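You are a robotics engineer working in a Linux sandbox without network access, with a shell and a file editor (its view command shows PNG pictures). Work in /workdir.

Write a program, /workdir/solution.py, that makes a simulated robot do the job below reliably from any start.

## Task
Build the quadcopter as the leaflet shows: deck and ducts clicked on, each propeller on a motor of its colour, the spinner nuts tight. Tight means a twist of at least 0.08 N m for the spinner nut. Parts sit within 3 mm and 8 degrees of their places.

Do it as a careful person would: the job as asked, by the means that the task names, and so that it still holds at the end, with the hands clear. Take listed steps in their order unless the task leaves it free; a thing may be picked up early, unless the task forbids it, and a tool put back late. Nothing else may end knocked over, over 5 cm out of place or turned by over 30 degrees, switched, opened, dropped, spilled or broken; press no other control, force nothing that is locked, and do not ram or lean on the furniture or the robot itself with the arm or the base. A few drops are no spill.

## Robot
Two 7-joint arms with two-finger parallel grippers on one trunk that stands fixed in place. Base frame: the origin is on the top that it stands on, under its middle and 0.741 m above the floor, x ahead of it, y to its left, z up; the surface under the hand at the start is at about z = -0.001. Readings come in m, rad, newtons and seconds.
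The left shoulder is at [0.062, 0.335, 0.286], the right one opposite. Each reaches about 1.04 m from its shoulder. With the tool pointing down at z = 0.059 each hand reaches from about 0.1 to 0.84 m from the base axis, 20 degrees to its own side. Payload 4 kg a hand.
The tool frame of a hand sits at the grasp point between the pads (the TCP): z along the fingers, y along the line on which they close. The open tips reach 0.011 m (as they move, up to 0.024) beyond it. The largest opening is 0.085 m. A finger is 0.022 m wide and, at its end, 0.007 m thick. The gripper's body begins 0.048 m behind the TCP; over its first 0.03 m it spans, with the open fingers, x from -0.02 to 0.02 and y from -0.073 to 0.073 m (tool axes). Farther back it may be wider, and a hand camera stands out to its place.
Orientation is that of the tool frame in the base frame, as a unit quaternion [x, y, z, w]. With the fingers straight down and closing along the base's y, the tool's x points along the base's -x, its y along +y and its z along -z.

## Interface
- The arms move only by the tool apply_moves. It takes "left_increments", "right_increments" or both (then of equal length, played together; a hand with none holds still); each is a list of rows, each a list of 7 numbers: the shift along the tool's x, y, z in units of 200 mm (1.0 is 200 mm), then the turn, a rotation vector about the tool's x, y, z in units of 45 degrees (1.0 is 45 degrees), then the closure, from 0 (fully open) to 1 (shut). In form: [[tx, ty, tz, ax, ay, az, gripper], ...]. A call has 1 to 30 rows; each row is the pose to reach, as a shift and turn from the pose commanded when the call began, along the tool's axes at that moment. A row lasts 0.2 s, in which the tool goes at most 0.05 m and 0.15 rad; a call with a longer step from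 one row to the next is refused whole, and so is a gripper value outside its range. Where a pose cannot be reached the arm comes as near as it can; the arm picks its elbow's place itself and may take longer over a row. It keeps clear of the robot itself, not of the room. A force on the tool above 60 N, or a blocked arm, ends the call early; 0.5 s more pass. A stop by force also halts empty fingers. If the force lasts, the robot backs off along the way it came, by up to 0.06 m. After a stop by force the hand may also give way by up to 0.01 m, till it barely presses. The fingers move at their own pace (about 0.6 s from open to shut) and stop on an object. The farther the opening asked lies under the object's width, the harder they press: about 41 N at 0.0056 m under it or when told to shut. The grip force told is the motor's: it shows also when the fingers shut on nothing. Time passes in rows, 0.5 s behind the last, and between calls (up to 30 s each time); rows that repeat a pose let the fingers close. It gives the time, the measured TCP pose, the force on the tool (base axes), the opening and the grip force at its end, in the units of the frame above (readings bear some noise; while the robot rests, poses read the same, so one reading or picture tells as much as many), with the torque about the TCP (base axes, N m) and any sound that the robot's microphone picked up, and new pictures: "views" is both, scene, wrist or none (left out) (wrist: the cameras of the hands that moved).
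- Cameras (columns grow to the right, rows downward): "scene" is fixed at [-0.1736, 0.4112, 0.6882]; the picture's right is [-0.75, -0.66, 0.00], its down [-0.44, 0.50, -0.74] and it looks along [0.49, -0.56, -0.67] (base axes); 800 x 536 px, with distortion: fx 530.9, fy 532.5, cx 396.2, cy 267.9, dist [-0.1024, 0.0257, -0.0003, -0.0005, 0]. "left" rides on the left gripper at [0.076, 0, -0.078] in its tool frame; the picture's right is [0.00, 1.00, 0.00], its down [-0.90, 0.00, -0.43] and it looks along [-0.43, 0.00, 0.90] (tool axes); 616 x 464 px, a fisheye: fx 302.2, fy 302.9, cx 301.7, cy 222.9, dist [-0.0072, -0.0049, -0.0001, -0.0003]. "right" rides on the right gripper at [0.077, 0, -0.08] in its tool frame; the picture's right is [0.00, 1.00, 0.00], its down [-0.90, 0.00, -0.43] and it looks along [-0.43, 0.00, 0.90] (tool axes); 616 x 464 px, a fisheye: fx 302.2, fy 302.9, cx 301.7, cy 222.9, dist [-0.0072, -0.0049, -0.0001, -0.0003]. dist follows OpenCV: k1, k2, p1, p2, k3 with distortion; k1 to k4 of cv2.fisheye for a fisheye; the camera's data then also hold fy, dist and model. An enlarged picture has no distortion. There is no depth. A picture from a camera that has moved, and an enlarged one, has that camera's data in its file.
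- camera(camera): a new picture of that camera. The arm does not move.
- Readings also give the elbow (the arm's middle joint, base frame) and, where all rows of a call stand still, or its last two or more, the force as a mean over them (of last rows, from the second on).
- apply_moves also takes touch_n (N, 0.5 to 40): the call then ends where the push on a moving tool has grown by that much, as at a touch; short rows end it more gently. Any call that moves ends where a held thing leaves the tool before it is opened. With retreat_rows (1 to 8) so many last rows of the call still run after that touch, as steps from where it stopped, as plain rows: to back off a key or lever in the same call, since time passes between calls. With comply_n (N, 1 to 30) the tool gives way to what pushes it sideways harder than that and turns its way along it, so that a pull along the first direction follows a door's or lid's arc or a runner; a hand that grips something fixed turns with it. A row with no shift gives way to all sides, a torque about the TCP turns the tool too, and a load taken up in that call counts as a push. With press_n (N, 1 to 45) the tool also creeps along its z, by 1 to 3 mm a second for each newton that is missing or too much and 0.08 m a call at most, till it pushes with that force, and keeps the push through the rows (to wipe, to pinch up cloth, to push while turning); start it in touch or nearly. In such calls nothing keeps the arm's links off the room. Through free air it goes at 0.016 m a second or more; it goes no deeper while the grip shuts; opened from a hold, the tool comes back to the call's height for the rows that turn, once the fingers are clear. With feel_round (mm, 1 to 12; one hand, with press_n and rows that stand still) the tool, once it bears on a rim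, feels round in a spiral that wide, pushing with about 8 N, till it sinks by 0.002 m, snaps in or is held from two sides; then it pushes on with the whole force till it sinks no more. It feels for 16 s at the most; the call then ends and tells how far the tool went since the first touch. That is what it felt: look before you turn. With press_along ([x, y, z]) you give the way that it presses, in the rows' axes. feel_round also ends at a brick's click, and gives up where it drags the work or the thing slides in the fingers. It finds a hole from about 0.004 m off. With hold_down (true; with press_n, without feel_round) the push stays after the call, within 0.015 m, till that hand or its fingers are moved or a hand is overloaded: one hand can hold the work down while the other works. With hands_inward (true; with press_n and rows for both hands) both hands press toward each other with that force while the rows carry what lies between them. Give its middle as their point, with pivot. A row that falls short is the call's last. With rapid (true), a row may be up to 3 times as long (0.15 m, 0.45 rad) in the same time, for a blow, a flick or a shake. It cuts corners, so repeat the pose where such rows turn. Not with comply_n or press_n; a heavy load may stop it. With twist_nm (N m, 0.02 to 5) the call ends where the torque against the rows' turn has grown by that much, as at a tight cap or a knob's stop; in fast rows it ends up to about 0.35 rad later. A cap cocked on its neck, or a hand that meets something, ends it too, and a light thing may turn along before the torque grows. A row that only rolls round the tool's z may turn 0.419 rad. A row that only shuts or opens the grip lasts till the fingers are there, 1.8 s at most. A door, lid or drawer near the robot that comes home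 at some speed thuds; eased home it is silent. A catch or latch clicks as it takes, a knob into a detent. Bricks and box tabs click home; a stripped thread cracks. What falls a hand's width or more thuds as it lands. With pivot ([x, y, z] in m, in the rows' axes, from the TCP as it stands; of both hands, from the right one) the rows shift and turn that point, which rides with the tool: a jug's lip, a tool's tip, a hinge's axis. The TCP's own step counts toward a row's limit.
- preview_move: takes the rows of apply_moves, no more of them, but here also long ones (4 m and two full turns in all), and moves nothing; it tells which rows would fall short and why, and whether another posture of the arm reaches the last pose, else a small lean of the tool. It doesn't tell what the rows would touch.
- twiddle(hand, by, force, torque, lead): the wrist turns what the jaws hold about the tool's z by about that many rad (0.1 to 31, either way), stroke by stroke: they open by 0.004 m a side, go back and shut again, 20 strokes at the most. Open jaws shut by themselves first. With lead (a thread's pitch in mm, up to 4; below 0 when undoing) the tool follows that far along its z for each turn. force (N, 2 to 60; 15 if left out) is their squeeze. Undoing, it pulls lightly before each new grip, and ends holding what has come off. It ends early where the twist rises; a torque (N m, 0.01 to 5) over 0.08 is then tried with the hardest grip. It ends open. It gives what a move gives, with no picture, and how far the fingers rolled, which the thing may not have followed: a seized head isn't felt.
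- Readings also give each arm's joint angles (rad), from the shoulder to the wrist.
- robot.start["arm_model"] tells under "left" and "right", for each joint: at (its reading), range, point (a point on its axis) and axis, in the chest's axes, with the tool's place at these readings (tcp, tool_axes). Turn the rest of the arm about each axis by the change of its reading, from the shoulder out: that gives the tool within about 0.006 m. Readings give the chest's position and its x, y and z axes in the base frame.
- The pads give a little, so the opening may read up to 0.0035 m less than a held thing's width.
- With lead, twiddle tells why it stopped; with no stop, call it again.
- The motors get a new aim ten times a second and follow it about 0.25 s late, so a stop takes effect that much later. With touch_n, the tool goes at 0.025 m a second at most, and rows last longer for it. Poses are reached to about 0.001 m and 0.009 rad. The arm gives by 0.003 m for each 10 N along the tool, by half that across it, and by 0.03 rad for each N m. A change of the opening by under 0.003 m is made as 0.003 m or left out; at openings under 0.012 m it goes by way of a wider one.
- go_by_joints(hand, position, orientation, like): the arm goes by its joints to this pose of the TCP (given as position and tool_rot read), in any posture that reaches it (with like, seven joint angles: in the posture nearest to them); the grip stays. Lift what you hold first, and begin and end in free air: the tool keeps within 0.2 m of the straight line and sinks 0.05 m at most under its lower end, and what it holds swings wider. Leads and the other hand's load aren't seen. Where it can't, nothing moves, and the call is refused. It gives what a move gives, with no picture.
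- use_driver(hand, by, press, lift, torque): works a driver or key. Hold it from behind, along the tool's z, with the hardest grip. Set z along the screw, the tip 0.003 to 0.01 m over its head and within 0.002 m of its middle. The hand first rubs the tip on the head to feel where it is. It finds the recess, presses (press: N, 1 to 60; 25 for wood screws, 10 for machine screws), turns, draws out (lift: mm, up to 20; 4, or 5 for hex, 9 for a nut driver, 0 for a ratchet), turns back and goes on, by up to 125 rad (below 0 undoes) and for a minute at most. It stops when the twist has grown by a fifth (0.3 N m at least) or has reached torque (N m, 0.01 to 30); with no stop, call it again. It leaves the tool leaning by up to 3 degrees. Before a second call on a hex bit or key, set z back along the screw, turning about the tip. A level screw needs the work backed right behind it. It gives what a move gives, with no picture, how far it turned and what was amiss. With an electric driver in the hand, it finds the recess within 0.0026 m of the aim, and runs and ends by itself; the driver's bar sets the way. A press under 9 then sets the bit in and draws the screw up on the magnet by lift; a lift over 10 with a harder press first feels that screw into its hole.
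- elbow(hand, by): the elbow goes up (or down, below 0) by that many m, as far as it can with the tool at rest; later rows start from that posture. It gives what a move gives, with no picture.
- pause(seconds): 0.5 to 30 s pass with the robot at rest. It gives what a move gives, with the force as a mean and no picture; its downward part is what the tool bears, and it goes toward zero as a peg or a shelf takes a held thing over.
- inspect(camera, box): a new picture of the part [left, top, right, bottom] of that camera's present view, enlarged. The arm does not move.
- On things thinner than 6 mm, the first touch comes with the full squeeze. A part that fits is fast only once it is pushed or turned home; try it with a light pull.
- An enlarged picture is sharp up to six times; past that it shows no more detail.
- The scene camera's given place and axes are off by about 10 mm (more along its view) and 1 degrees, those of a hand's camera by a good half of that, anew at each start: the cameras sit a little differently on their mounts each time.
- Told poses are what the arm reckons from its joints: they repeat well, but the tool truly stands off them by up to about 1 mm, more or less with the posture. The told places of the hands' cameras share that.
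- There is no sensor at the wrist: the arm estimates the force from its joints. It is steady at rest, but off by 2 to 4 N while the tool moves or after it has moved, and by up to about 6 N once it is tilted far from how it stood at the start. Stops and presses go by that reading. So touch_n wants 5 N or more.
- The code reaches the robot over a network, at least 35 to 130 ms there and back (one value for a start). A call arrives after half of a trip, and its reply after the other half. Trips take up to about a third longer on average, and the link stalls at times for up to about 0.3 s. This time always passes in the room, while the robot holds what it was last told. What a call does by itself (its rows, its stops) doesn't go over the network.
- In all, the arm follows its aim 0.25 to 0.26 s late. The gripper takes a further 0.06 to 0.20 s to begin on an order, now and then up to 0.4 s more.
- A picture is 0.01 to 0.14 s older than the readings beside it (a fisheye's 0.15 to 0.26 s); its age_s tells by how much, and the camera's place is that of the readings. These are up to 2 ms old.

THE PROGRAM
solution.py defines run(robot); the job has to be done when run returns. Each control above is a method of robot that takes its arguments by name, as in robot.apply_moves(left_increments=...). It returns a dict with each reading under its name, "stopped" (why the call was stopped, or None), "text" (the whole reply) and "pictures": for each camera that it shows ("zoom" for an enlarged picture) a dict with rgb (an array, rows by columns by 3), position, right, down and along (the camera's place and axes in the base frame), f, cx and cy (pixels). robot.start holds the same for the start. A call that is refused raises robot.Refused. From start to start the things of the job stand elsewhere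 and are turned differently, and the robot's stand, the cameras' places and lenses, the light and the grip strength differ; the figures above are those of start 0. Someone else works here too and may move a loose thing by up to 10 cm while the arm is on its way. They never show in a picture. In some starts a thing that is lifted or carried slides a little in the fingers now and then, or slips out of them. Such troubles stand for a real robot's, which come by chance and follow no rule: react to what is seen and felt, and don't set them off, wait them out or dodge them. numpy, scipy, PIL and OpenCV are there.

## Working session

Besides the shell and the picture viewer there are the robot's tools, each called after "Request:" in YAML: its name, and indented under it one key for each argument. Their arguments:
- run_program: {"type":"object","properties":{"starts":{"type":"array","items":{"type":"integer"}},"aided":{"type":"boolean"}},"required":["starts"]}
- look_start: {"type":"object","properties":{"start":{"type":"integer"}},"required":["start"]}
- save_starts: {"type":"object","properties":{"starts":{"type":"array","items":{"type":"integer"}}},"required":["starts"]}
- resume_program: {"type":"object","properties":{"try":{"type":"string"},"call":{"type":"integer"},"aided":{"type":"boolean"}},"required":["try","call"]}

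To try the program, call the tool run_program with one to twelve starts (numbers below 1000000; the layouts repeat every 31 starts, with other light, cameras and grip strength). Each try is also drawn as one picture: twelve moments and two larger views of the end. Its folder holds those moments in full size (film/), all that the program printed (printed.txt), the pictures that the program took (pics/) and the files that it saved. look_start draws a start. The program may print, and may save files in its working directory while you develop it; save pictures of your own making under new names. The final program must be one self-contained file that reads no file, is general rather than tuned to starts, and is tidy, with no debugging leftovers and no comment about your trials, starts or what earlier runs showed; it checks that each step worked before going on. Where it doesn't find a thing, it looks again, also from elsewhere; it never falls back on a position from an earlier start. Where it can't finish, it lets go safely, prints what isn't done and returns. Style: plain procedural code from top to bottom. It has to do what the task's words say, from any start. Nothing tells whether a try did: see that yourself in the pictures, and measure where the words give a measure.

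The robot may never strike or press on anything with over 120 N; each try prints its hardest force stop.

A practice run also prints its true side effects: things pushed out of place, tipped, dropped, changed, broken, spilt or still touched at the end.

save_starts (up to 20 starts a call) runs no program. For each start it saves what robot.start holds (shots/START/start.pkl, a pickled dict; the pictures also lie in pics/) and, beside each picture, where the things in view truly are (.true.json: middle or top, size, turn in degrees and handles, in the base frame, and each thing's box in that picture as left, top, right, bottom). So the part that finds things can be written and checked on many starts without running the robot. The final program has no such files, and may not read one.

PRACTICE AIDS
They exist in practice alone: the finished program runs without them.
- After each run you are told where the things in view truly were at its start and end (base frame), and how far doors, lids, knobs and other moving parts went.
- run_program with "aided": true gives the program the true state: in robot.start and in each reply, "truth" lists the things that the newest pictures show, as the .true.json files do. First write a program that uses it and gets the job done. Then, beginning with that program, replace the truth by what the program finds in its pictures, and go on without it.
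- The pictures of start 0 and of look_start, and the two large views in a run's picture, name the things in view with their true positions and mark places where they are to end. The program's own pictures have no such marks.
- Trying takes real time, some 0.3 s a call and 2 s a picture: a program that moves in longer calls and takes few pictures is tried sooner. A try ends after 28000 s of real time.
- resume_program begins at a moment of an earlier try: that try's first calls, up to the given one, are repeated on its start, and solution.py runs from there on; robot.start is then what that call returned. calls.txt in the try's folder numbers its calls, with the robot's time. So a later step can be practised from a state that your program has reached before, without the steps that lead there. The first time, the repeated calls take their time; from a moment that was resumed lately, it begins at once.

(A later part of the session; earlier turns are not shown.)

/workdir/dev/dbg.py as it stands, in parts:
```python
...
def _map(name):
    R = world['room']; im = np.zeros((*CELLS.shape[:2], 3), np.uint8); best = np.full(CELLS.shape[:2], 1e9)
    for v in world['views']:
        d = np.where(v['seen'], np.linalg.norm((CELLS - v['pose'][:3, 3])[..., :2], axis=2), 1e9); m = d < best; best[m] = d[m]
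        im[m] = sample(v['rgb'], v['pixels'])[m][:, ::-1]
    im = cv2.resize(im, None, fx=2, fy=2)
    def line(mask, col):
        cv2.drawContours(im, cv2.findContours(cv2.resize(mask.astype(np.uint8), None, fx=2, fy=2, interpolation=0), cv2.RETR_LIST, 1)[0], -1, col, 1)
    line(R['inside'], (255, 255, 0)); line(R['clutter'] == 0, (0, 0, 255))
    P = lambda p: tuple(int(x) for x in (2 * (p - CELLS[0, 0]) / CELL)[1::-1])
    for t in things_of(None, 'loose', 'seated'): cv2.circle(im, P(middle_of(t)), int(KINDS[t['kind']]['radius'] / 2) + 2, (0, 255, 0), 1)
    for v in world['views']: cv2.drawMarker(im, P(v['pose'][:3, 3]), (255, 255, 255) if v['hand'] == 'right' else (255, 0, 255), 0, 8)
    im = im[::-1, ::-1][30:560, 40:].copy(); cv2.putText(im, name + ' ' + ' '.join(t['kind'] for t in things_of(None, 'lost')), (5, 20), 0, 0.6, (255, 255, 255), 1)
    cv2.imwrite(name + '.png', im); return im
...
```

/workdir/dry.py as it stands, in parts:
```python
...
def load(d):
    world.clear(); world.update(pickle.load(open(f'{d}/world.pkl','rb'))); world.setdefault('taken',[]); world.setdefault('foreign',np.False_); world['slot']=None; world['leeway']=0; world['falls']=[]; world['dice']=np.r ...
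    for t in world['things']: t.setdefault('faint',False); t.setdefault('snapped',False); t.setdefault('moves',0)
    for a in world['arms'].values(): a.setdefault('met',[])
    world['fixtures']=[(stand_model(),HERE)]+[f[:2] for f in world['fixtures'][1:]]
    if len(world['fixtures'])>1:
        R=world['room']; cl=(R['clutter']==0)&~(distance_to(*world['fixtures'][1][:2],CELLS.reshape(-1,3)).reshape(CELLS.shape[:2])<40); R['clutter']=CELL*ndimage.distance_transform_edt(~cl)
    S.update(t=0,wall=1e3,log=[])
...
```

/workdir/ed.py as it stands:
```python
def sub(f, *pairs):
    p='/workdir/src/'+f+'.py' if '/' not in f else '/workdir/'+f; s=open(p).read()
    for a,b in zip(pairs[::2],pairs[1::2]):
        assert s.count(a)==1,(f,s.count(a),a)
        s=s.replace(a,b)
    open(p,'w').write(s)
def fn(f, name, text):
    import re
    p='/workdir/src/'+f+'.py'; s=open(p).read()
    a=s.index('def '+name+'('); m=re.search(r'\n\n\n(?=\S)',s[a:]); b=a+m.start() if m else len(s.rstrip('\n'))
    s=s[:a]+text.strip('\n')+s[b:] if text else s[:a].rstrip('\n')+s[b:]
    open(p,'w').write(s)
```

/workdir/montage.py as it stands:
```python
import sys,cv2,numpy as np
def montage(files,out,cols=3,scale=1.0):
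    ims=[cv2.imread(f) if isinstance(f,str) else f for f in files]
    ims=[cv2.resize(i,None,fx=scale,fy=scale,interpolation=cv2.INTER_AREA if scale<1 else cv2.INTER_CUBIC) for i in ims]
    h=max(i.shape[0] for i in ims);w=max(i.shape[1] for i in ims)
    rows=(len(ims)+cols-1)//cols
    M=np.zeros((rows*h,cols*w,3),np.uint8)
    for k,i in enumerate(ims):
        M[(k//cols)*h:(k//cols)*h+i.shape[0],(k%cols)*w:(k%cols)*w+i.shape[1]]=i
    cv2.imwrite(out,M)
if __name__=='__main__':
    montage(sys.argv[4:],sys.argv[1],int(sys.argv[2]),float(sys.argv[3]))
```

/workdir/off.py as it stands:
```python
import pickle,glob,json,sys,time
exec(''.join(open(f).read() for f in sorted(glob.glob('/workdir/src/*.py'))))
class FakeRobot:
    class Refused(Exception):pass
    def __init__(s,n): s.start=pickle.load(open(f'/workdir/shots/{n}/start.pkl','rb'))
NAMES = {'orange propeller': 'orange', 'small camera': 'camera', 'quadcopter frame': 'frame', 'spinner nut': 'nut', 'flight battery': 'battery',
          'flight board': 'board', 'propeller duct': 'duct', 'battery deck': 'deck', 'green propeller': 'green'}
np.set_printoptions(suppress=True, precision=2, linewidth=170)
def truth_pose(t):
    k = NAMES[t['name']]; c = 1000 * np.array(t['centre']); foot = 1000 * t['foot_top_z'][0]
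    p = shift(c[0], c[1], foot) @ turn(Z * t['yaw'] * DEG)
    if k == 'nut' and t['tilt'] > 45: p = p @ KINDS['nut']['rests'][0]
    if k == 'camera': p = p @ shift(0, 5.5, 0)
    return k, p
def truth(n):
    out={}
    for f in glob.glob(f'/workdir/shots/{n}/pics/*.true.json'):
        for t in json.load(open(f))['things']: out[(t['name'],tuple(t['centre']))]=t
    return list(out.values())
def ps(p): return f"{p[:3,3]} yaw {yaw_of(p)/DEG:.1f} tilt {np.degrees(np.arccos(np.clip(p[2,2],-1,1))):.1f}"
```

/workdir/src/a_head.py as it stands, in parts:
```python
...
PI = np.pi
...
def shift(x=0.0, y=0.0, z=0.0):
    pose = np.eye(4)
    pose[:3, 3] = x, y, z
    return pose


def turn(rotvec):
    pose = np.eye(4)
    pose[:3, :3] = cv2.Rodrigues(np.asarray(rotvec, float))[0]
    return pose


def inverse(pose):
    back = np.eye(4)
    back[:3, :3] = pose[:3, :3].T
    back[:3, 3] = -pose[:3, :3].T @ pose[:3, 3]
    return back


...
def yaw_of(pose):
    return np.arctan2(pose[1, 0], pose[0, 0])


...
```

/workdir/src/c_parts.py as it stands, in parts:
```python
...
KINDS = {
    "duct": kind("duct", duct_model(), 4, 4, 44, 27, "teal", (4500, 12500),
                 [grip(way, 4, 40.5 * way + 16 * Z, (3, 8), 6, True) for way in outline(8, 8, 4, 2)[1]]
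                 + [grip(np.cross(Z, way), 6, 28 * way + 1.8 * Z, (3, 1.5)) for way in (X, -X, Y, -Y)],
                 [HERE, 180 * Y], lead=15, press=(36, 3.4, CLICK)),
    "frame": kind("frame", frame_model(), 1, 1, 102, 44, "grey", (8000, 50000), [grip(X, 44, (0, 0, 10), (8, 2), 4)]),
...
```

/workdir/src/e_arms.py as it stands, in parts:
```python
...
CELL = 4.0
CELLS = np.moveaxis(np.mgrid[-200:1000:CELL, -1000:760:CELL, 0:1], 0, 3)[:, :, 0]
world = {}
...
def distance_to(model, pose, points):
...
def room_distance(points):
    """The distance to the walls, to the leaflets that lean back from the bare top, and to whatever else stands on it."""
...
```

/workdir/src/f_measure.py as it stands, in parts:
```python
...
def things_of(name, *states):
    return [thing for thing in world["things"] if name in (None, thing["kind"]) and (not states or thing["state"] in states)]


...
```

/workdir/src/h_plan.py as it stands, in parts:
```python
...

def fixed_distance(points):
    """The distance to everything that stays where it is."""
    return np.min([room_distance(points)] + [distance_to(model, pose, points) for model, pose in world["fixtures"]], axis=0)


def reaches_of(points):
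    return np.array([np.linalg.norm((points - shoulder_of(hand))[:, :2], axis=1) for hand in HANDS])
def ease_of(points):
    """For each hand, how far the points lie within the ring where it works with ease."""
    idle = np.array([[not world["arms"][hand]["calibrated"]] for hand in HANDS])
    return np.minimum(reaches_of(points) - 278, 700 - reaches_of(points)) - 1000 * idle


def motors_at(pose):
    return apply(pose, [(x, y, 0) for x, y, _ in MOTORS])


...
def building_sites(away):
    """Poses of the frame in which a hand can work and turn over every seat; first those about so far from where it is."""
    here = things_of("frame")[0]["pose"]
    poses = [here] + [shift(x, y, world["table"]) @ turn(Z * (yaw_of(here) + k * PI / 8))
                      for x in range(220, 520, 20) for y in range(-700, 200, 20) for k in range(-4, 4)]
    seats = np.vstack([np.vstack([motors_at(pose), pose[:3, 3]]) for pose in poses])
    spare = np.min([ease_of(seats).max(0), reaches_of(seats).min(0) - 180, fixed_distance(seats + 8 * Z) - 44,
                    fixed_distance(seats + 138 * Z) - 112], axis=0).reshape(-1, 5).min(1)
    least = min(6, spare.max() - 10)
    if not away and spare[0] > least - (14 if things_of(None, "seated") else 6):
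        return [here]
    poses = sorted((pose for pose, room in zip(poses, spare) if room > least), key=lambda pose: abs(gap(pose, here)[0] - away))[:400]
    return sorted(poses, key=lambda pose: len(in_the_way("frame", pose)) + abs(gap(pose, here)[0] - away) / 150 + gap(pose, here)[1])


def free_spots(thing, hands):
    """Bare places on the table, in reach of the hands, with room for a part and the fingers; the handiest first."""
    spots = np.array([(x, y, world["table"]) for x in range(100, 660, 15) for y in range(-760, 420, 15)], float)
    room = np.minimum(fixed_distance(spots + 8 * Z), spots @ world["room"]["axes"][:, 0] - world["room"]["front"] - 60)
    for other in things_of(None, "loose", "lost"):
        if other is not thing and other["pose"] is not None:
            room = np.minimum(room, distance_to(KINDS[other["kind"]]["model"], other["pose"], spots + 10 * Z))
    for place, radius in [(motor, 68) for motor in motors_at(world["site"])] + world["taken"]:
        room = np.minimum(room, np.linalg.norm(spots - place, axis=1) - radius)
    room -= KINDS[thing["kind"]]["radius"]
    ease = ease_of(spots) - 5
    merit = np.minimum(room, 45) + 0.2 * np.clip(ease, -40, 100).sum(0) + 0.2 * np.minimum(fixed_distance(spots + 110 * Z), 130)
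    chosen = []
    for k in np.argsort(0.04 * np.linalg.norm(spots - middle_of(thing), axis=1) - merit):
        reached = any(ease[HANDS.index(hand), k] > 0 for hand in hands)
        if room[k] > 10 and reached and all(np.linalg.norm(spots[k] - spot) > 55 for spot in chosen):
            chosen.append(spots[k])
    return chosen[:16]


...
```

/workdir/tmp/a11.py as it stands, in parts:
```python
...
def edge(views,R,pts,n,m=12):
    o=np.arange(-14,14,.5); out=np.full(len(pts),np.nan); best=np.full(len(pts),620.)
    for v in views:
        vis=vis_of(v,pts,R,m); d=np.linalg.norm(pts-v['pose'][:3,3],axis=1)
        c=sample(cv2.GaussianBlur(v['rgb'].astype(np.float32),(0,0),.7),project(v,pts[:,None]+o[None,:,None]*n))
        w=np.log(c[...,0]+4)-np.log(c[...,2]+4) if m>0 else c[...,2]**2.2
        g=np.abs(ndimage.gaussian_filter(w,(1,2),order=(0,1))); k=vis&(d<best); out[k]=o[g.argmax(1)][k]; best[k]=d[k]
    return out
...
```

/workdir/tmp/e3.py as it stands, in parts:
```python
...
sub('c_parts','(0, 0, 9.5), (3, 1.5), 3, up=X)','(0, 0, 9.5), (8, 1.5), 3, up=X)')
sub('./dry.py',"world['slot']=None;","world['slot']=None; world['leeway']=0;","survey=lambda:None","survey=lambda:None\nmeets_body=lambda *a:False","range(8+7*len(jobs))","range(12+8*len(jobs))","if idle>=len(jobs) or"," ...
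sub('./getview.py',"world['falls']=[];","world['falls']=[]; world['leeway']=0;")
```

View /workdir/runs/037_start25/pics/000_scene.png

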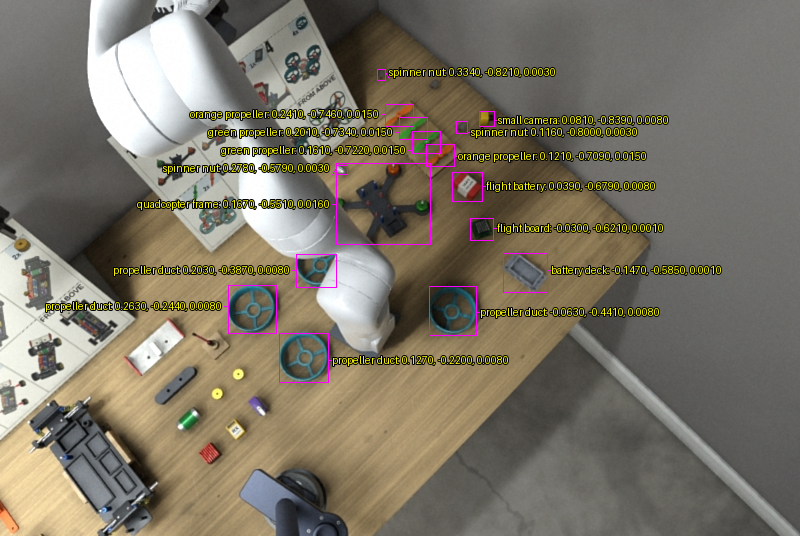

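```bash
cd /workdir && cat > tmp/cstat.py <<'E'
import glob,re,collections
import numpy as np
R=collections.defaultdict(list)
for f in sorted(glob.glob('runs/02[4-9]*/log.txt')+glob.glob('runs/03[16]*/log.txt')):
    L=open(f).read().split('< survey')[0].split('\n')
    for i,l in enumerate(L):
        m=re.match(r'\s*recognise (\w+) (\w+) .* (True|False)',l)
        n=re.match(r'\s*fit (\d+) (\w+) e([\d.]+) c([\d.]+) (\w+) \[(.*?)\]',L[i-1]) if m else None
        if n: R[m[2],m[3]].append((float(n[3]),float(n[4]),f[5:-8],n[1],[round(float(x)) for x in n[6].split()]))
for (k,ok),v in sorted(R.items()):
    if ok=='True':
        print(k,len(v),'low colour',sorted(v,key=lambda e:e[1])[:5]); print('    low edge',sorted(v)[:4])
    else: print(k,'rejected',len(v),sorted(v)[-4:])
E
python3 tmp/cstat.py; for d in $(cat worlds.txt) runs/036_*; do echo $d $(grep -h ROOM $d/log.txt | head -1) $(grep -h "^ARM" $d/log.txt | head -2 | cut -d' ' -f2,3); done
```

```text
battery rejected 2 [(0.37, 0.9, '026_start37', '5', [179, -479, 2]), (0.59, 0.99, '036_start28', '45', [541, -359, -2])]
battery 98 low colour [(0.83, 0.65, '036_start27', '33', [129, -131, -4]), (0.88, 0.66, '036_start27', '4', [137, -137, -1]), (0.86, 0.72, '026_start45', '6', [286, -141, 4]), (0.87, 0.72, '026_start45', '40', [290, -144, 0]), (0.92, 0.78, '025_start19', '5', [540, -406, -13])]
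    low edge [(0.68, 0.94, '024_start1', '44', [435, -469, -10]), (0.69, 1.0, '024_start3', '35', [506, -286, -2]), (0.69, 1.0, '026_start34', '37', [507, -286, -8]), (0.7, 1.0, '024_start1', '34', [435, -470, -10])]
board rejected 96 [(0.9, 0.33, '025_start9', '3', [174, -203, -15]), (0.91, 0.17, '025_start20', '14', [282, -67, -3]), (0.91, 0.27, '025_start14', '4', [160, 68, -8]), (0.91, 0.27, '026_start45', '4', [155, 68, 5])]
board 92 low colour [(0.89, 0.43, '024_start0', '33', [462, -153, -1]), (0.6, 0.44, '036_start22', '3', [162, -10, 2]), (0.9, 0.48, '024_start0', '2', [466, -154, -6]), (0.82, 0.61, '024_start4', '17', [490, -694, -3]), (0.87, 0.61, '024_start4', '41', [474, -690, -6])]
    low edge [(0.6, 0.44, '036_start22', '3', [162, -10, 2]), (0.69, 0.68, '036_start24', '35', [108, -435, -2]), (0.72, 0.72, '036_start24', '4', [107, -435, -6]), (0.75, 0.79, '036_start28', '57', [237, -91, -2])]
camera 100 low colour [(0.89, 0.43, '026_start64', '8', [508, -100, -5]), (0.92, 0.43, '036_start21', '12', [511, 3, -2]), (0.9, 0.44, '025_start13', '10', [374, 85, 2]), (0.93, 0.44, '026_start44', '10', [377, 76, 2]), (0.92, 0.44, '026_start44', '32', [379, 71, -10])]
    low edge [(0.62, 1.0, '031_start48', '5', [91, -543, -10]), (0.68, 0.65, '036_start28', '43', [409, -177, -2]), (0.7, 0.66, '036_start28', '11', [400, -179, -7]), (0.7, 1.0, '025_start13', '44', [382, 70, 20])]
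deck rejected 18 [(0.39, 0.44, '025_start6', '3', [174, -182, 2]), (0.4, 0.17, '031_start48', '7', [61, -683, 3]), (0.46, 0.11, '036_start25', '9', [-64, -443, 1]), (0.49, 0.21, '026_start39', '20', [211, 240, 1])]
deck 95 low colour [(0.79, 0.81, '024_start1', '33', [138, -190, -11]), (0.8, 0.82, '024_start1', '4', [133, -183, -9]), (0.86, 0.88, '036_start22', '5', [87, -165, -17]), (0.92, 0.88, '036_start22', '48', [90, -170, -8]), (0.82, 0.89, '025_start14', '5', [108, -210, -8])]
    low edge [(0.77, 1.0, '036_start29', '32', [280, -587, -1]), (0.78, 1.0, '025_start9', '39', [125, -463, -8]), (0.78, 1.0, '025_start9', '4', [120, -465, -11]), (0.78, 1.0, '026_start40', '35', [125, -464, -9])]
duct rejected 3 [(0.48, 0.59, '024_start3', '16', [570, 252, 5]), (0.54, 0.43, '026_start34', '17', [569, 258, -6]), (0.56, 0.82, '026_start45', '22', [218, 184, 6])]
duct 380 low colour [(0.69, 0.47, '031_start38', '3', [356, -332, -4]), (0.65, 0.47, '031_start95', '22', [576, 248, 4]), (0.88, 0.62, '036_start24', '21', [341, 185, 0]), (0.86, 0.62, '036_start24', '31', [338, 183, -2]), (0.88, 0.64, '026_start64', '30', [330, 236, -4])]
    low edge [(0.65, 0.47, '031_start95', '22', [576, 248, 4]), (0.69, 0.47, '031_start38', '3', [356, -332, -4]), (0.72, 0.77, '036_start22', '29', [165, 22, -17]), (0.72, 0.88, '026_start42', '1', [170, -228, -19])]
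frame rejected 7 [(0.5, 0.64, '026_start37', '22', [238, -188, -9]), (0.51, 0.19, '026_start37', '21', [709, -352, -4]), (0.53, 0.23, '025_start6', '19', [729, -370, -1]), (0.53, 0.57, '025_start8', '9', [387, 17, 2])]
frame 95 low colour [(0.83, 0.57, '031_start43', '20', [390, -223, -15]), (0.83, 0.57, '031_start43', '36', [395, -225, -8]), (0.85, 0.6, '024_start1', '30', [309, -173, -11]), (0.86, 0.61, '024_start1', '1', [305, -166, -10]), (0.87, 0.62, '036_start27', '1', [305, -115, 3])]
    low edge [(0.77, 0.82, '036_start81', '13', [296, -193, -7]), (0.78, 0.85, '036_start29', '2', [308, -263, -5]), (0.78, 0.85, '036_start29', '29', [312, -263, -1]), (0.78, 0.89, '031_start36', '2', [321, -306, -7])]
green rejected 5 [(0.29, 0.31, '036_start22', '16', [453, -318, 9]), (0.36, 0.75, '031_start73', '11', [374, -495, 18]), (0.45, 0.25, '036_start22', '8', [400, -330, 15]), (0.53, 0.16, '036_start25', '17', [239, -17, 17])]
green 190 low colour [(0.84, 0.89, '036_start67', '7', [275, -463, 9]), (0.83, 0.91, '025_start9', '17', [443, -383, 5]), (0.81, 0.92, '025_start9', '44', [446, -388, 8]), (0.86, 0.93, '026_start40', '12', [488, -390, 16]), (0.85, 0.93, '026_start40', '39', [488, -391, 7])]
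    low edge [(0.81, 0.92, '025_start9', '44', [446, -388, 8]), (0.82, 0.98, '026_start40', '40', [446, -388, 7]), (0.83, 0.91, '025_start9', '17', [443, -383, 5]), (0.83, 0.98, '026_start40', '13', [446, -387, 16])]
nut rejected 264 [(0.88, 1.0, '026_start31', '43', [518, -203, 4]), (0.94, 1.0, '026_start35', '43', [312, -699, 2]), (0.95, 0.98, '036_start81', '40', [455, -387, 4]), (0.99, 0.0, '026_start45', '10', [205, 30, 9])]
nut 522 low colour [(0.76, 0.41, '036_start28', '9', [158, -10, 10]), (0.74, 0.44, '036_start30', '8', [172, -6, 6]), (0.73, 0.44, '036_start30', '41', [171, -2, 4]), (0.72, 0.53, '031_start48', '27', [185, -349, 11]), (0.75, 0.6, '036_start28', '51', [171, -8, 11])]
    low edge [(0.64, 0.98, '036_start26', '57', [365, -84, -2]), (0.66, 1.0, '026_start37', '46', [542, -448, 0]), (0.66, 1.0, '031_start50', '10', [109, -387, 10]), (0.67, 0.75, '025_start9', '50', [291, -461, 0])]
orange rejected 5 [(0.42, 0.45, '025_start20', '5', [259, -235, 23]), (0.46, 0.5, '025_start19', '6', [246, -258, 9]), (0.54, 0.41, '031_start51', '5', [264, -216, 11]), (0.87, 1.0, '031_start38', '42', [236, -723, 5])]
orange 190 low colour [(0.86, 0.53, '025_start9', '14', [527, -390, 7]), (0.86, 0.53, '025_start9', '41', [530, -393, 8]), (0.85, 0.73, '026_start42', '21', [424, -492, 0]), (0.86, 0.74, '026_start42', '44', [421, -494, 7]), (0.88, 0.86, '024_start3', '11', [377, -214, 12])]
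    low edge [(0.78, 0.86, '025_start9', '42', [404, -385, 8]), (0.78, 0.87, '026_start40', '38', [404, -386, 7]), (0.79, 0.86, '025_start9', '15', [401, -380, 6]), (0.79, 0.87, '026_start40', '11', [404, -384, 16])]
runs/024_start0 ROOM {'front': -73, 'right': -567, 'back': 724} 11.75 left True right True
runs/024_start1 ROOM {'front': -87, 'right': -486, 'back': 712} -9.0 left True right True
runs/025_start2 ROOM {'front': -50, 'right': -453, 'back': 744} 2.75 left True right True
runs/024_start3 ROOM {'front': -57, 'right': -463, 'back': 741} 11.500000000000002 left True right True
runs/024_start4 ROOM {'front': -93, 'right': -795, 'back': 707} 6.499999999999999 left True right True
runs/017_start5 ROOM {'front': -73, 'right': -565, 'foot': 523, 'back': 718} -11.500000000000002 left True right True
runs/025_start6 ROOM {'front': -79, 'right': -666, 'back': 719} 14.0 left True right True
runs/017_start7 ROOM {'front': -65, 'right': -820, 'foot': 522, 'back': 717} -7.499999999999999 left True right True
runs/025_start8 ROOM {'front': -84, 'right': -453, 'back': 711} 12.750000000000002 left True right True
runs/025_start9 ROOM {'front': -72, 'right': -647, 'back': 727} 8.25 left True right True
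runs/020_start10 ROOM {'front': -81, 'right': -514, 'back': 714} 9.5 left True right True
runs/020_start11 ROOM {'front': -64, 'right': -643, 'back': 733} -5.75 left True right True
runs/020_start12 ROOM {'front': -57, 'right': -557, 'back': 743} -8.25 left False right True
runs/025_start13 ROOM {'front': -47, 'right': -458, 'back': 747} 5.249999999999999 left True right True
runs/025_start14 ROOM {'front': -89, 'right': -442, 'back': 726} 9.749999999999998 left True right True
runs/020_start15 ROOM {'front': -71, 'right': -442, 'back': 715} 8.25 left True right True
runs/020_start16 ROOM {'front': -82, 'right': -601, 'back': 715} 8.75 left True right True
runs/020_start17 ROOM {'front': -64, 'right': -732, 'back': 732} 0.0 left True right True
runs/020_start18 ROOM {'front': -58, 'right': -461, 'back': 737} 5.249999999999999 left True right True
runs/025_start19 ROOM {'front': -90, 'right': -571, 'back': 706} 12.999999999999998 left True right True
runs/025_start20 ROOM {'front': -45, 'right': -469, 'back': 754} -4.5 left True right True
runs/036_start21 ROOM {'front': -65, 'right': -546, 'back': 731} 12.999999999999998 left True right True
runs/036_start22 ROOM {'front': -95, 'right': -478, 'back': 702} 8.25 left True right True
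runs/036_start23 ROOM {'front': -51, 'right': -563, 'back': 746} 2.0 left True right True
runs/036_start24 ROOM {'front': -92, 'right': -484, 'back': 704} 0.0 left True right True
runs/036_start25 ROOM {'front': -140, 'right': -838, 'back': 662} -14.25 left False right False
runs/036_start26 ROOM {'front': -52, 'right': -460, 'back': 744} 0.0 left True right True
runs/036_start27 ROOM {'front': -57, 'right': -521, 'back': 738} 9.749999999999998 left True right True
runs/036_start28 ROOM {'front': -89, 'right': -486, 'back': 708} 10.25 left True right True
runs/036_start29 ROOM {'front': -213, 'right': -661, 'back': 667} 2.75 left True right True
runs/036_start30 ROOM {'front': -93, 'right': -478, 'back': 704} 5.249999999999999 left True right True
runs/036_start67 ROOM {'front': -74, 'right': -566, 'back': 726} -11.25 left True right True
runs/036_start81 ROOM {'front': -89, 'right': -570, 'back': 708} 12.999999999999998 left True right True
```

```bash
cd /workdir && python3 montage.py tmp/m.png 4 0.45 runs/026_start64/f008.jpg runs/036_start21/f012.jpg runs/025_start13/f010.jpg runs/031_start48/f005.jpg runs/036_start28/f043.jpg runs/036_start22/f003.jpg runs/036_start28/f009.jpg runs/036_start30/f008.jpg runs/031_start95/f022.jpg runs/031_start50/f010.jpg runs/025_start9/f003.jpg runs/026_start45/f010.jpg; grep -n "HUES\|^WOOD\|^COLOURS" src/*.py | head; grep -n "def add_prism" -A22 src/b_shapes.py
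```

```text
src/c_parts.py:4:HUES = {"red": (-15, 30, 0.55), "orange": (38, 70, 0.9), "yellow": (72, 98, 0.85), "green": (108, 140, 0.6),
src/c_parts.py:6:COLOURS = [*HUES, "grey", "wood"]
src/c_parts.py:7:WOOD = np.array([0.19, -0.38])
src/d_vision.py:59:        masks = {name: lit & (hue > low) & (hue < high) & (depth > least) for name, (low, high, least) in HUES.items()}
56:def add_prism(model, at, sx, sy, corner, z0, z1, colour=None, wall=1e3, fillet=0.0, pitch=2.5):
57-    """An upright prism with rounded corners; with a wall it is hollow."""
58-    add_solid(model, at, sx, sy, corner, z0 + 0.6 * fillet, z1 - 0.6 * fillet, wall)
59-    for z, up in ((z0, -1), (z1, 1)):
60-        add_loop(model, at, sx, sy, corner, z, up, 1, fillet, pitch)
61-        if wall < sx:
62-            add_loop(model, at, sx - 2 * wall, sy - 2 * wall, max(corner - wall, 0), z, up, -1, 0, pitch)
63-    count = int((z1 - z0 - 2 * fillet) / min(pitch, 2.5) + 0.3)
64-    levels = z0 + fillet + (np.arange(count) + 0.5) / max(count, 1) * (z1 - z0 - 2 * fillet)
65-    for i, j in itertools.product((-1, 1), repeat=2) if sx > 2 * corner else [(0, 0)]:
66-        for z in levels:
67-            add_limb(model, at, [i * (sx / 2 - corner), j * (sy / 2 - corner), z], corner)
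68-    if colour:
69-        for point, normal in zip(*outline(sx, sy, corner, 2 * pitch)):
70-            add_patch(model, at, point + (z0 + z1) / 2 * Z, normal, colour)
71-            add_patch(model, at, point + z1 * Z - min(wall / 2, 1.5, sx / 8) * normal, Z, colour)
72-            if wall < sx:
73-                add_patch(model, at, point + (z0 + z1) / 2 * Z - wall * normal, -normal, colour)
74-
75-
76-def add_round(model, at, diameter, z0, z1, colour=None, **more):
77-    add_prism(model, at, diameter, diameter, diameter / 2, z0, z1, colour, **more)
78-
```

View /workdir/tmp/m.png

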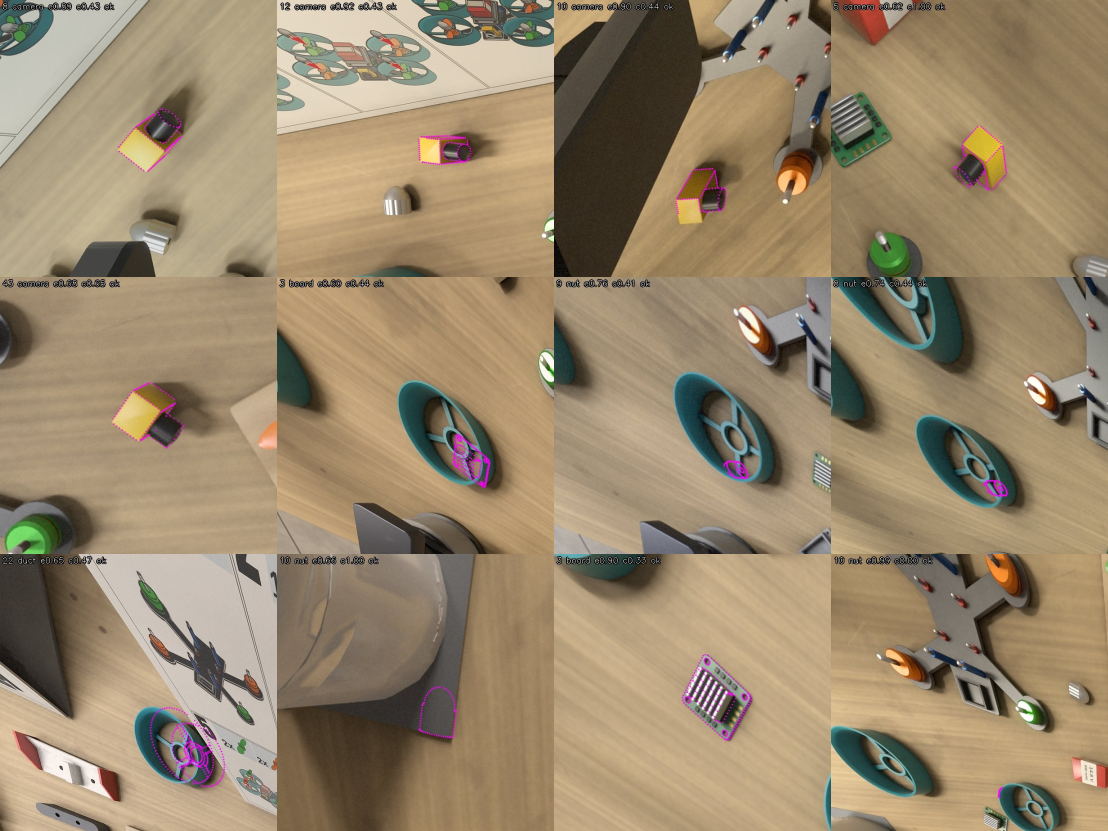

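```bash
cd /workdir && cp -r src src_bak11 && cat ed.py && mkdir -p tmp/w_start25 && cat > tmp/mk25.py <<'E'
exec(open('/workdir/off.py').read())
w=pickle.load(open('runs/036_start25/world.pkl','rb')); world.update(w)
for t in truth(25): print(t['name'],t['centre'],t['yaw'],t['tilt'],t['foot_top_z'])
E
ls shots | tr '\n' ' '; cat runs/036_start25/printed.txt | head -5; ls runs/037_start25/pics
```

```text
def sub(f, *pairs):
    p='/workdir/src/'+f+'.py' if '/' not in f else '/workdir/'+f; s=open(p).read()
    for a,b in zip(pairs[::2],pairs[1::2]):
        assert s.count(a)==1,(f,s.count(a),a)
        s=s.replace(a,b)
    open(p,'w').write(s)
def fn(f, name, text):
    import re
    p='/workdir/src/'+f+'.py'; s=open(p).read()
    a=s.index('def '+name+'('); m=re.search(r'\n\n\n(?=\S)',s[a:]); b=a+m.start() if m else len(s.rstrip('\n'))
    s=s[:a]+text.strip('\n')+s[b:] if text else s[:a].rstrip('\n')+s[b:]
    open(p,'w').write(s)
0 1 10 11 12 13 14 15 16 17 18 19 2 20 3 4 5 6 7 8 9 Not fitted: camera, flight board, deck, battery, duct, duct, duct, duct, orange propeller, green propeller, orange propeller, green propeller, spinner nut, spinner nut, spinner nut, spinner nut.
000_left.json
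000_left.png
000_right.json
000_right.png
000_scene.json
000_scene.png
```

Request:
save_starts:
  starts: [21,22,23,24,25,26,27,28,29,30]

```text
shots/21: start.pkl, pics/000_scene.true.json, pics/000_right.true.json, pics/000_left.true.json
shots/22: start.pkl, pics/000_scene.true.json, pics/000_right.true.json, pics/000_left.true.json
shots/23: start.pkl, pics/000_scene.true.json, pics/000_right.true.json, pics/000_left.true.json
shots/24: start.pkl, pics/000_scene.true.json, pics/000_right.true.json, pics/000_left.true.json
shots/25: start.pkl, pics/000_scene.true.json, pics/000_right.true.json, pics/000_left.true.json
shots/26: start.pkl, pics/000_scene.true.json, pics/000_right.true.json, pics/000_left.true.json
shots/27: start.pkl, pics/000_scene.true.json, pics/000_right.true.json, pics/000_left.true.json
shots/28: start.pkl, pics/000_scene.true.json, pics/000_right.true.json, pics/000_left.true.json
shots/29: start.pkl, pics/000_scene.true.json, pics/000_right.true.json, pics/000_left.true.json
shots/30: start.pkl, pics/000_scene.true.json, pics/000_right.true.json, pics/000_left.true.json
```

```bash
cd /workdir && python3 tmp/mk25.py; cat > tmp/rooms.py <<'E'
exec(open('/workdir/off.py').read())
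ims=[]
for d in sys.argv[1:]:
    w=pickle.load(open(d+'/world.pkl','rb')); R=w['room']
    im=np.zeros((*R['inside'].shape,3),np.uint8); im[R['inside']]=(90,120,150); im[R['leaflets']==0]=(200,200,200); im[R['clutter']==0]=(0,0,200)
    x0,y0=(-200,-1000) if im.shape[0]==300 else CELLS[0,0,:2]
    P=lambda p:(int((p[1]-y0)/4),int((p[0]-x0)/4))
    for t in w['things']:
        if t['pose'] is not None: cv2.circle(im,P(t['pose'][:3,3]),int(KINDS[t['kind']]['radius']/4),(0,255,0),1)
    for y in (335,-335):
        for r in (49,278,700): cv2.circle(im,P((62,y)),r//4,(255,255,0),1)
    ims.append(im[::-1,::-1])
while len(ims)%2: ims.append(ims[0]*0)
cv2.imwrite('tmp/m.png',np.vstack([np.hstack(ims[i:i+2]) for i in range(0,len(ims),2)]))
E
python3 tmp/rooms.py runs/036_start25 runs/036_start29 runs/036_start22 runs/036_start67; python3 montage.py tmp/m2.png 1 0.8 runs/036_start29/map.png
```

```text
quadcopter frame [0.167, -0.551, 0.016] -114.0 0 [-0.006, 0.038]
flight board [-0.03, -0.621, 0.001] 50.0 0 [-0.006, 0.008]
small camera [0.081, -0.839, 0.008] -58.0 0 [-0.006, 0.022]
flight battery [0.039, -0.679, 0.008] -99.0 0 [-0.006, 0.022]
orange propeller [0.121, -0.709, 0.015] -107.0 0 [0.01, 0.019]
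green propeller [0.161, -0.722, 0.015] -107.0 0 [0.01, 0.019]
green propeller [0.201, -0.734, 0.015] -107.0 0 [0.01, 0.019]
orange propeller [0.241, -0.746, 0.015] -107.0 0 [0.01, 0.019]
battery deck [-0.147, -0.585, 0.001] -98.0 0 [-0.006, 0.008]
propeller duct [0.127, -0.22, 0.008] -124.0 0 [-0.006, 0.022]
propeller duct [-0.063, -0.441, 0.008] -164.0 0 [-0.006, 0.022]
propeller duct [0.263, -0.244, 0.008] -139.0 0 [-0.006, 0.022]
propeller duct [0.203, -0.387, 0.008] -18.0 0 [-0.006, 0.022]
spinner nut [0.334, -0.821, 0.003] -57.0 90 [-0.006, 0.011]
spinner nut [0.116, -0.8, 0.003] -94.0 90 [-0.006, 0.011]
spinner nut [0.278, -0.579, 0.003] -179.0 90 [-0.006, 0.011]
```

View /workdir/tmp/m.png

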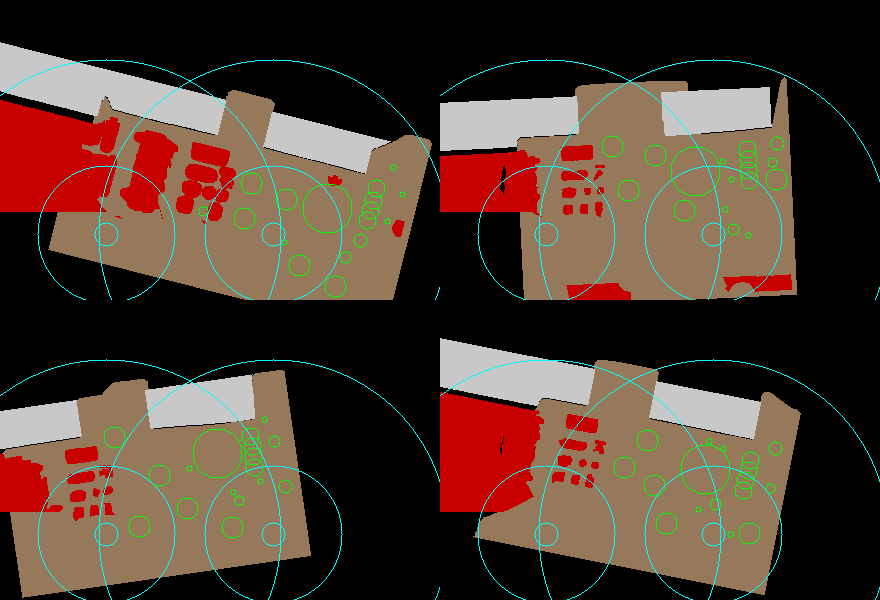

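View /workdir/tmp/m2.png

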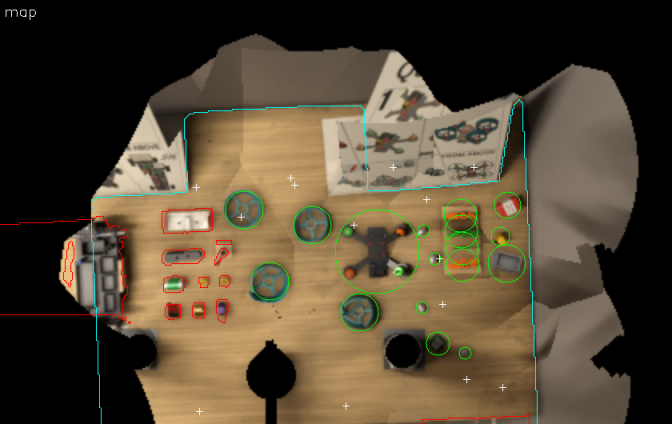

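```bash
cd /workdir && cat > tmp/e.py <<'E'
exec(open('ed.py').read())
sub('a_head','XXXX','XXXX') if 0 else None
sub('e_arms','np.mgrid[-200:1000:CELL, -1000:760:CELL, 0:1]','np.mgrid[-360:960:CELL, -1040:720:CELL, 0:1]')
fn('h_plan','fixed_distance','''
def fixed_distance(points):
    """The distance to everything that stays where it is, and to a strip along the table's open edge."""
    brink = np.maximum(points @ world["room"]["axes"][:, 0] - world["room"]["front"] - 80, points[:, 2] - world["table"])
    return np.min([room_distance(points), brink] + [distance_to(model, pose, points) for model, pose in world["fixtures"]], axis=0)
''')
sub('h_plan','''def motors_at(pose):''','''def table_spots(stride, room):
    """A grid of the places on the table that are in easy reach and have so much room round them."""
    spots = CELLS[::stride, ::stride][world["room"]["inside"][::stride, ::stride]] + world["table"] * Z
    return spots[(ease_of(spots).max(0) > 0) & (fixed_distance(spots + 8 * Z) > room)]


def motors_at(pose):''',
'''    poses = [here] + [shift(x, y, world["table"]) @ turn(Z * (yaw_of(here) + k * PI / 8))
                      for x in range(220, 520, 20) for y in range(-700, 200, 20) for k in range(-4, 4)]
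''','''    poses = [here] + [shift(*spot) @ turn(Z * (yaw_of(here) + k * PI / 8)) for spot in table_spots(5, 60) for k in range(-4, 4)]
''',
'''    spots = np.array([(x, y, world["table"]) for x in range(100, 660, 15) for y in range(-760, 420, 15)], float)
    room = np.minimum(fixed_distance(spots + 8 * Z), spots @ world["room"]["axes"][:, 0] - world["room"]["front"] - 60)
''','''    spots = table_spots(4, 20)
    room = fixed_distance(spots + 8 * Z)
''')
sub('./dry.py',"S['dir']=d\n","S['dir']=d\n    for k in ('inside','leaflets','clutter'):\n        if world['room'][k].shape[0]==300: world['room'][k]=np.pad(world['room'][k],((40,0),(10,0)),mode='edge')[:330,:440]\n")
sub('./dev/dbg.py',"[30:560, 40:]","[10:660, 20:]")
E
python3 tmp/e.py; cat > tmp/mk25.py <<'E'
import sys; sys.argv=sys.argv[:1]
exec(open('/workdir/dry.py').read())
load('runs/036_start25')
T=[truth_pose(t) for t in truth(25)]
for k,p in T:
    if k=='camera': things_of('camera')[0]['pose']=p
    if k=='nut' and abs(p[1,3]+579)<15: things_of('nut')[0]['pose']=p
for t in world['things']:
    r=KINDS[t['kind']]['rests'][0]; f=turn(Z*yaw_of(t['pose']@inverse(r)))@r; f[:2,3]=t['pose'][:2,3]; t['pose']=f
R=world['room']; cl=(R['clutter']==0)&(CELLS[...,1]>-400); R['clutter']=CELL*ndimage.distance_transform_edt(~cl)
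pickle.dump(world,open('tmp/w_start25/uncal.pkl','wb'))
world['arms']['right']['calibrated']=True
pickle.dump(world,open('tmp/w_start25/world.pkl','wb'))
import os; os.makedirs('tmp/wb_start25',exist_ok=True)
world['arms']['left']['calibrated']=True
pickle.dump(world,open('tmp/wb_start25/world.pkl','wb'))
E
python3 tmp/mk25.py; export OMP_NUM_THREADS=1; (timeout 500 python3 dry.py tmp/w_start25 -v > tmp/o1.txt 2>&1 &  timeout 500 python3 dry.py tmp/wb_start25 > tmp/o2.txt 2>&1; wait); cut -c1-200 tmp/o1.txt; cat tmp/o2.txt
```

```text
relocate board right [ -31.65 -620.31    0.  ] yaw 50.3 tilt 0.0 -> [ 472. -208.    0.] yaw -159.7 tilt 0.0 hold [ 0.    0.   29.47] yaw 180.0 tilt 180.0 True
relocate battery right [  37.03 -680.09    0.  ] yaw 80.7 tilt 0.0 -> [ 296. -880.    0.] yaw 110.7 tilt 0.0 hold [ 0.   -1.76 28.97] yaw -90.0 tilt 170.0 True
relocate frame right [ 166.18 -549.65    0.  ] yaw -113.8 tilt 0.0 -> [ -20. -660.    0.] yaw 156.2 tilt 0.0 hold [ 0.    2.67 25.15] yaw 90.0 tilt 170.0 True
mount camera right [  85.66 -836.09    0.  ] yaw -58.0 tilt 0.0 -> [  0.  -51.3  12.3] yaw 0.0 tilt 0.0 hold [ 0.    0.27 37.23] yaw 90.0 tilt 170.0 True
mount board right [ 472. -208.    0.] yaw -159.7 tilt 0.0 -> [ 0.   4.  16.2] yaw 0.0 tilt 0.0 hold [ 0.    0.   29.47] yaw 180.0 tilt 180.0 True
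mount deck right [-146.94 -582.19    0.  ] yaw 82.0 tilt 0.0 -> [ 0.   4.  38.1] yaw 0.0 tilt 0.0 hold [ 0. -0. 27.] yaw 90.0 tilt 180.0 True
mount battery right [ 296. -880.    0.] yaw 110.7 tilt 0.0 -> [ 0.   4.  40.6] yaw 180.0 tilt 0.0 hold [ 0.   -1.76 40.17] yaw -90.0 tilt 170.0 True
mount duct right [ 266.2  -245.13    0.  ] yaw 40.7 tilt 0.0 -> [68. 50. 12.] yaw 0.0 tilt 0.0 hold [ 28.64 -28.64  30.65] yaw -135.0 tilt 180.0 True
relocate duct right [ 202.86 -385.37    0.  ] yaw 72.1 tilt 0.0 -> [ 504. -224.    0.] yaw -167.9 tilt 0.0 hold [ 38.7  -12.06  33.16] yaw -105.0 tilt 160.0 True
mount duct right [ 504. -224.    0.] yaw -167.9 tilt 0.0 -> [-68.  50.  12.] yaw 90.0 tilt 0.0 hold [ 39.12 -10.48  30.65] yaw -105.0 tilt 180.0 True
   travel FAILED right [ 399.08 -218.17   68.08] yaw 70.4 tilt 140.0
relocate duct right [ 126.95 -218.37    0.  ] yaw 55.4 tilt 0.0 -> [ 440. -224.    0.] yaw -64.6 tilt 0.0 hold [-22.81 -34.47  32.08] yaw 135.0 tilt 140.0 False
mount duct right [ 56. 144.   0.] yaw -124.6 tilt 0.0 -> [ 68. -50.  12.] yaw -90.0 tilt 0.0 hold [ 28.64 -28.64  30.65] yaw -135.0 tilt 180.0 True
relocate duct right [ -63.63 -438.93    0.  ] yaw 15.3 tilt 0.0 -> [ 504. -224.    0.] yaw -104.7 tilt 0.0 hold [  8.91 -39.54  33.16] yaw -165.0 tilt 160.0 True
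mount duct right [ 504. -224.    0.] yaw -104.7 tilt 0.0 -> [-68. -50.  12.] yaw 0.0 tilt 0.0 hold [-28.64  28.64  30.65] yaw 45.0 tilt 180.0 True
mount orange right [ 119.37 -708.59   16.1 ] yaw 72.9 tilt 0.0 -> [68.  50.  27.6] yaw -90.0 tilt 0.0 hold [ 0.    0.   26.03] yaw 180.0 tilt 180.0 True
mount green right [ 159.72 -721.44   16.1 ] yaw 72.9 tilt 0.0 -> [-68.   50.   27.6] yaw 90.0 tilt 0.0 hold [ 0.    0.   26.03] yaw 180.0 tilt 180.0 True
mount orange right [ 244.8  -747.29   16.1 ] yaw 72.9 tilt 0.0 -> [-68.  -50.   27.6] yaw -90.0 tilt 0.0 hold [ 0.    0.   26.03] yaw 180.0 tilt 180.0 True
mount green right [ 199.96 -733.62   16.1 ] yaw 72.9 tilt 0.0 -> [ 68.  -50.   27.6] yaw -90.0 tilt 0.0 hold [ 0.    0.   26.03] yaw 180.0 tilt 180.0 True
relocate nut right [ 288.7  -578.81    8.15] yaw -179.0 tilt 90.0 -> [ 248. -640.    0.] yaw 121.0 tilt 0.0 hold [-15.14  -0.    22.58] yaw -180.0 tilt 150.0 True
mount nut right [ 248. -640.    0.] yaw 121.0 tilt 0.0 -> [68. 50. 36.] yaw 30.0 tilt 0.0 hold [ 0.    0.   27.88] yaw -180.0 tilt 180.0 True
relocate nut right [ 114.48 -788.99    8.15] yaw -94.1 tilt 90.0 -> [ 128.86 -822.      8.15] yaw 145.9 tilt 90.0 hold [-20.11  -0.     9.5 ] yaw 90.0 tilt 90.0 True
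relocate nut right [ 128.86 -822.      8.15] yaw 145.9 tilt 90.0 -> [ 120. -816.    0.] yaw 175.9 tilt 0.0 hold [-17.47  -0.    21.71] yaw -180.0 tilt 140.0 True
mount nut right [ 120. -816.    0.] yaw 175.9 tilt 0.0 -> [-68.  50.  36.] yaw 180.0 tilt 0.0 hold [ 0.   -0.   27.88] yaw 150.0 tilt 180.0 True
relocate nut right [ 331.56 -813.97    8.15] yaw -57.4 tilt 90.0 -> [ 242.24 -630.98    8.15] yaw -57.4 tilt 90.0 hold [-18.28  -0.     6.  ] yaw 0.0 tilt 90.0 True
relocate nut right [ 242.24 -630.98    8.15] yaw -57.4 tilt 90.0 -> [ 248. -640.    0.] yaw 2.6 tilt 0.0 hold [-19.31  -0.    19.87] yaw 0.0 tilt 130.0 True
mount nut right [ 248. -640.    0.] yaw 2.6 tilt 0.0 -> [-68. -50.  36.] yaw 120.0 tilt 0.0 hold [ 0.   -0.   27.88] yaw -60.0 tilt 180.0 True
relocate nut right [ 223.53 -850.47    8.15] yaw -92.6 tilt 90.0 -> [ 337.01 -837.77    8.15] yaw 147.4 tilt 90.0 hold [-19.44   0.9    6.14] yaw 55.7 tilt 80.3 True
relocate nut right [ 337.01 -837.77    8.15] yaw 147.4 tilt 90.0 -> [ 328. -832.    0.] yaw -2.6 tilt 0.0 hold [-15.14  -0.    22.58] yaw -180.0 tilt 150.0 True
mount nut right [ 328. -832.    0.] yaw -2.6 tilt 0.0 -> [ 68. -50.  36.] yaw 180.0 tilt 0.0 hold [ 0.   -0.   27.88] yaw -60.0 tilt 180.0 True
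_start25   ok  cpu 69 robot 1789 wall 3 r:boar.r r:batt.r r:fram.r came.r boar.r deck.r batt.r duct.r r:duct.r duct.r !travel r:duct.r! duct.r r:duct.r duct.r oran.r gree.r oran.r gree.r r:nut.r nut.r
_start25   ok  cpu 78 robot 1791 wall 3 r:boar.r r:batt.r r:fram.r r:duct.l r:duct.l r:duct.r nut moves 7
```

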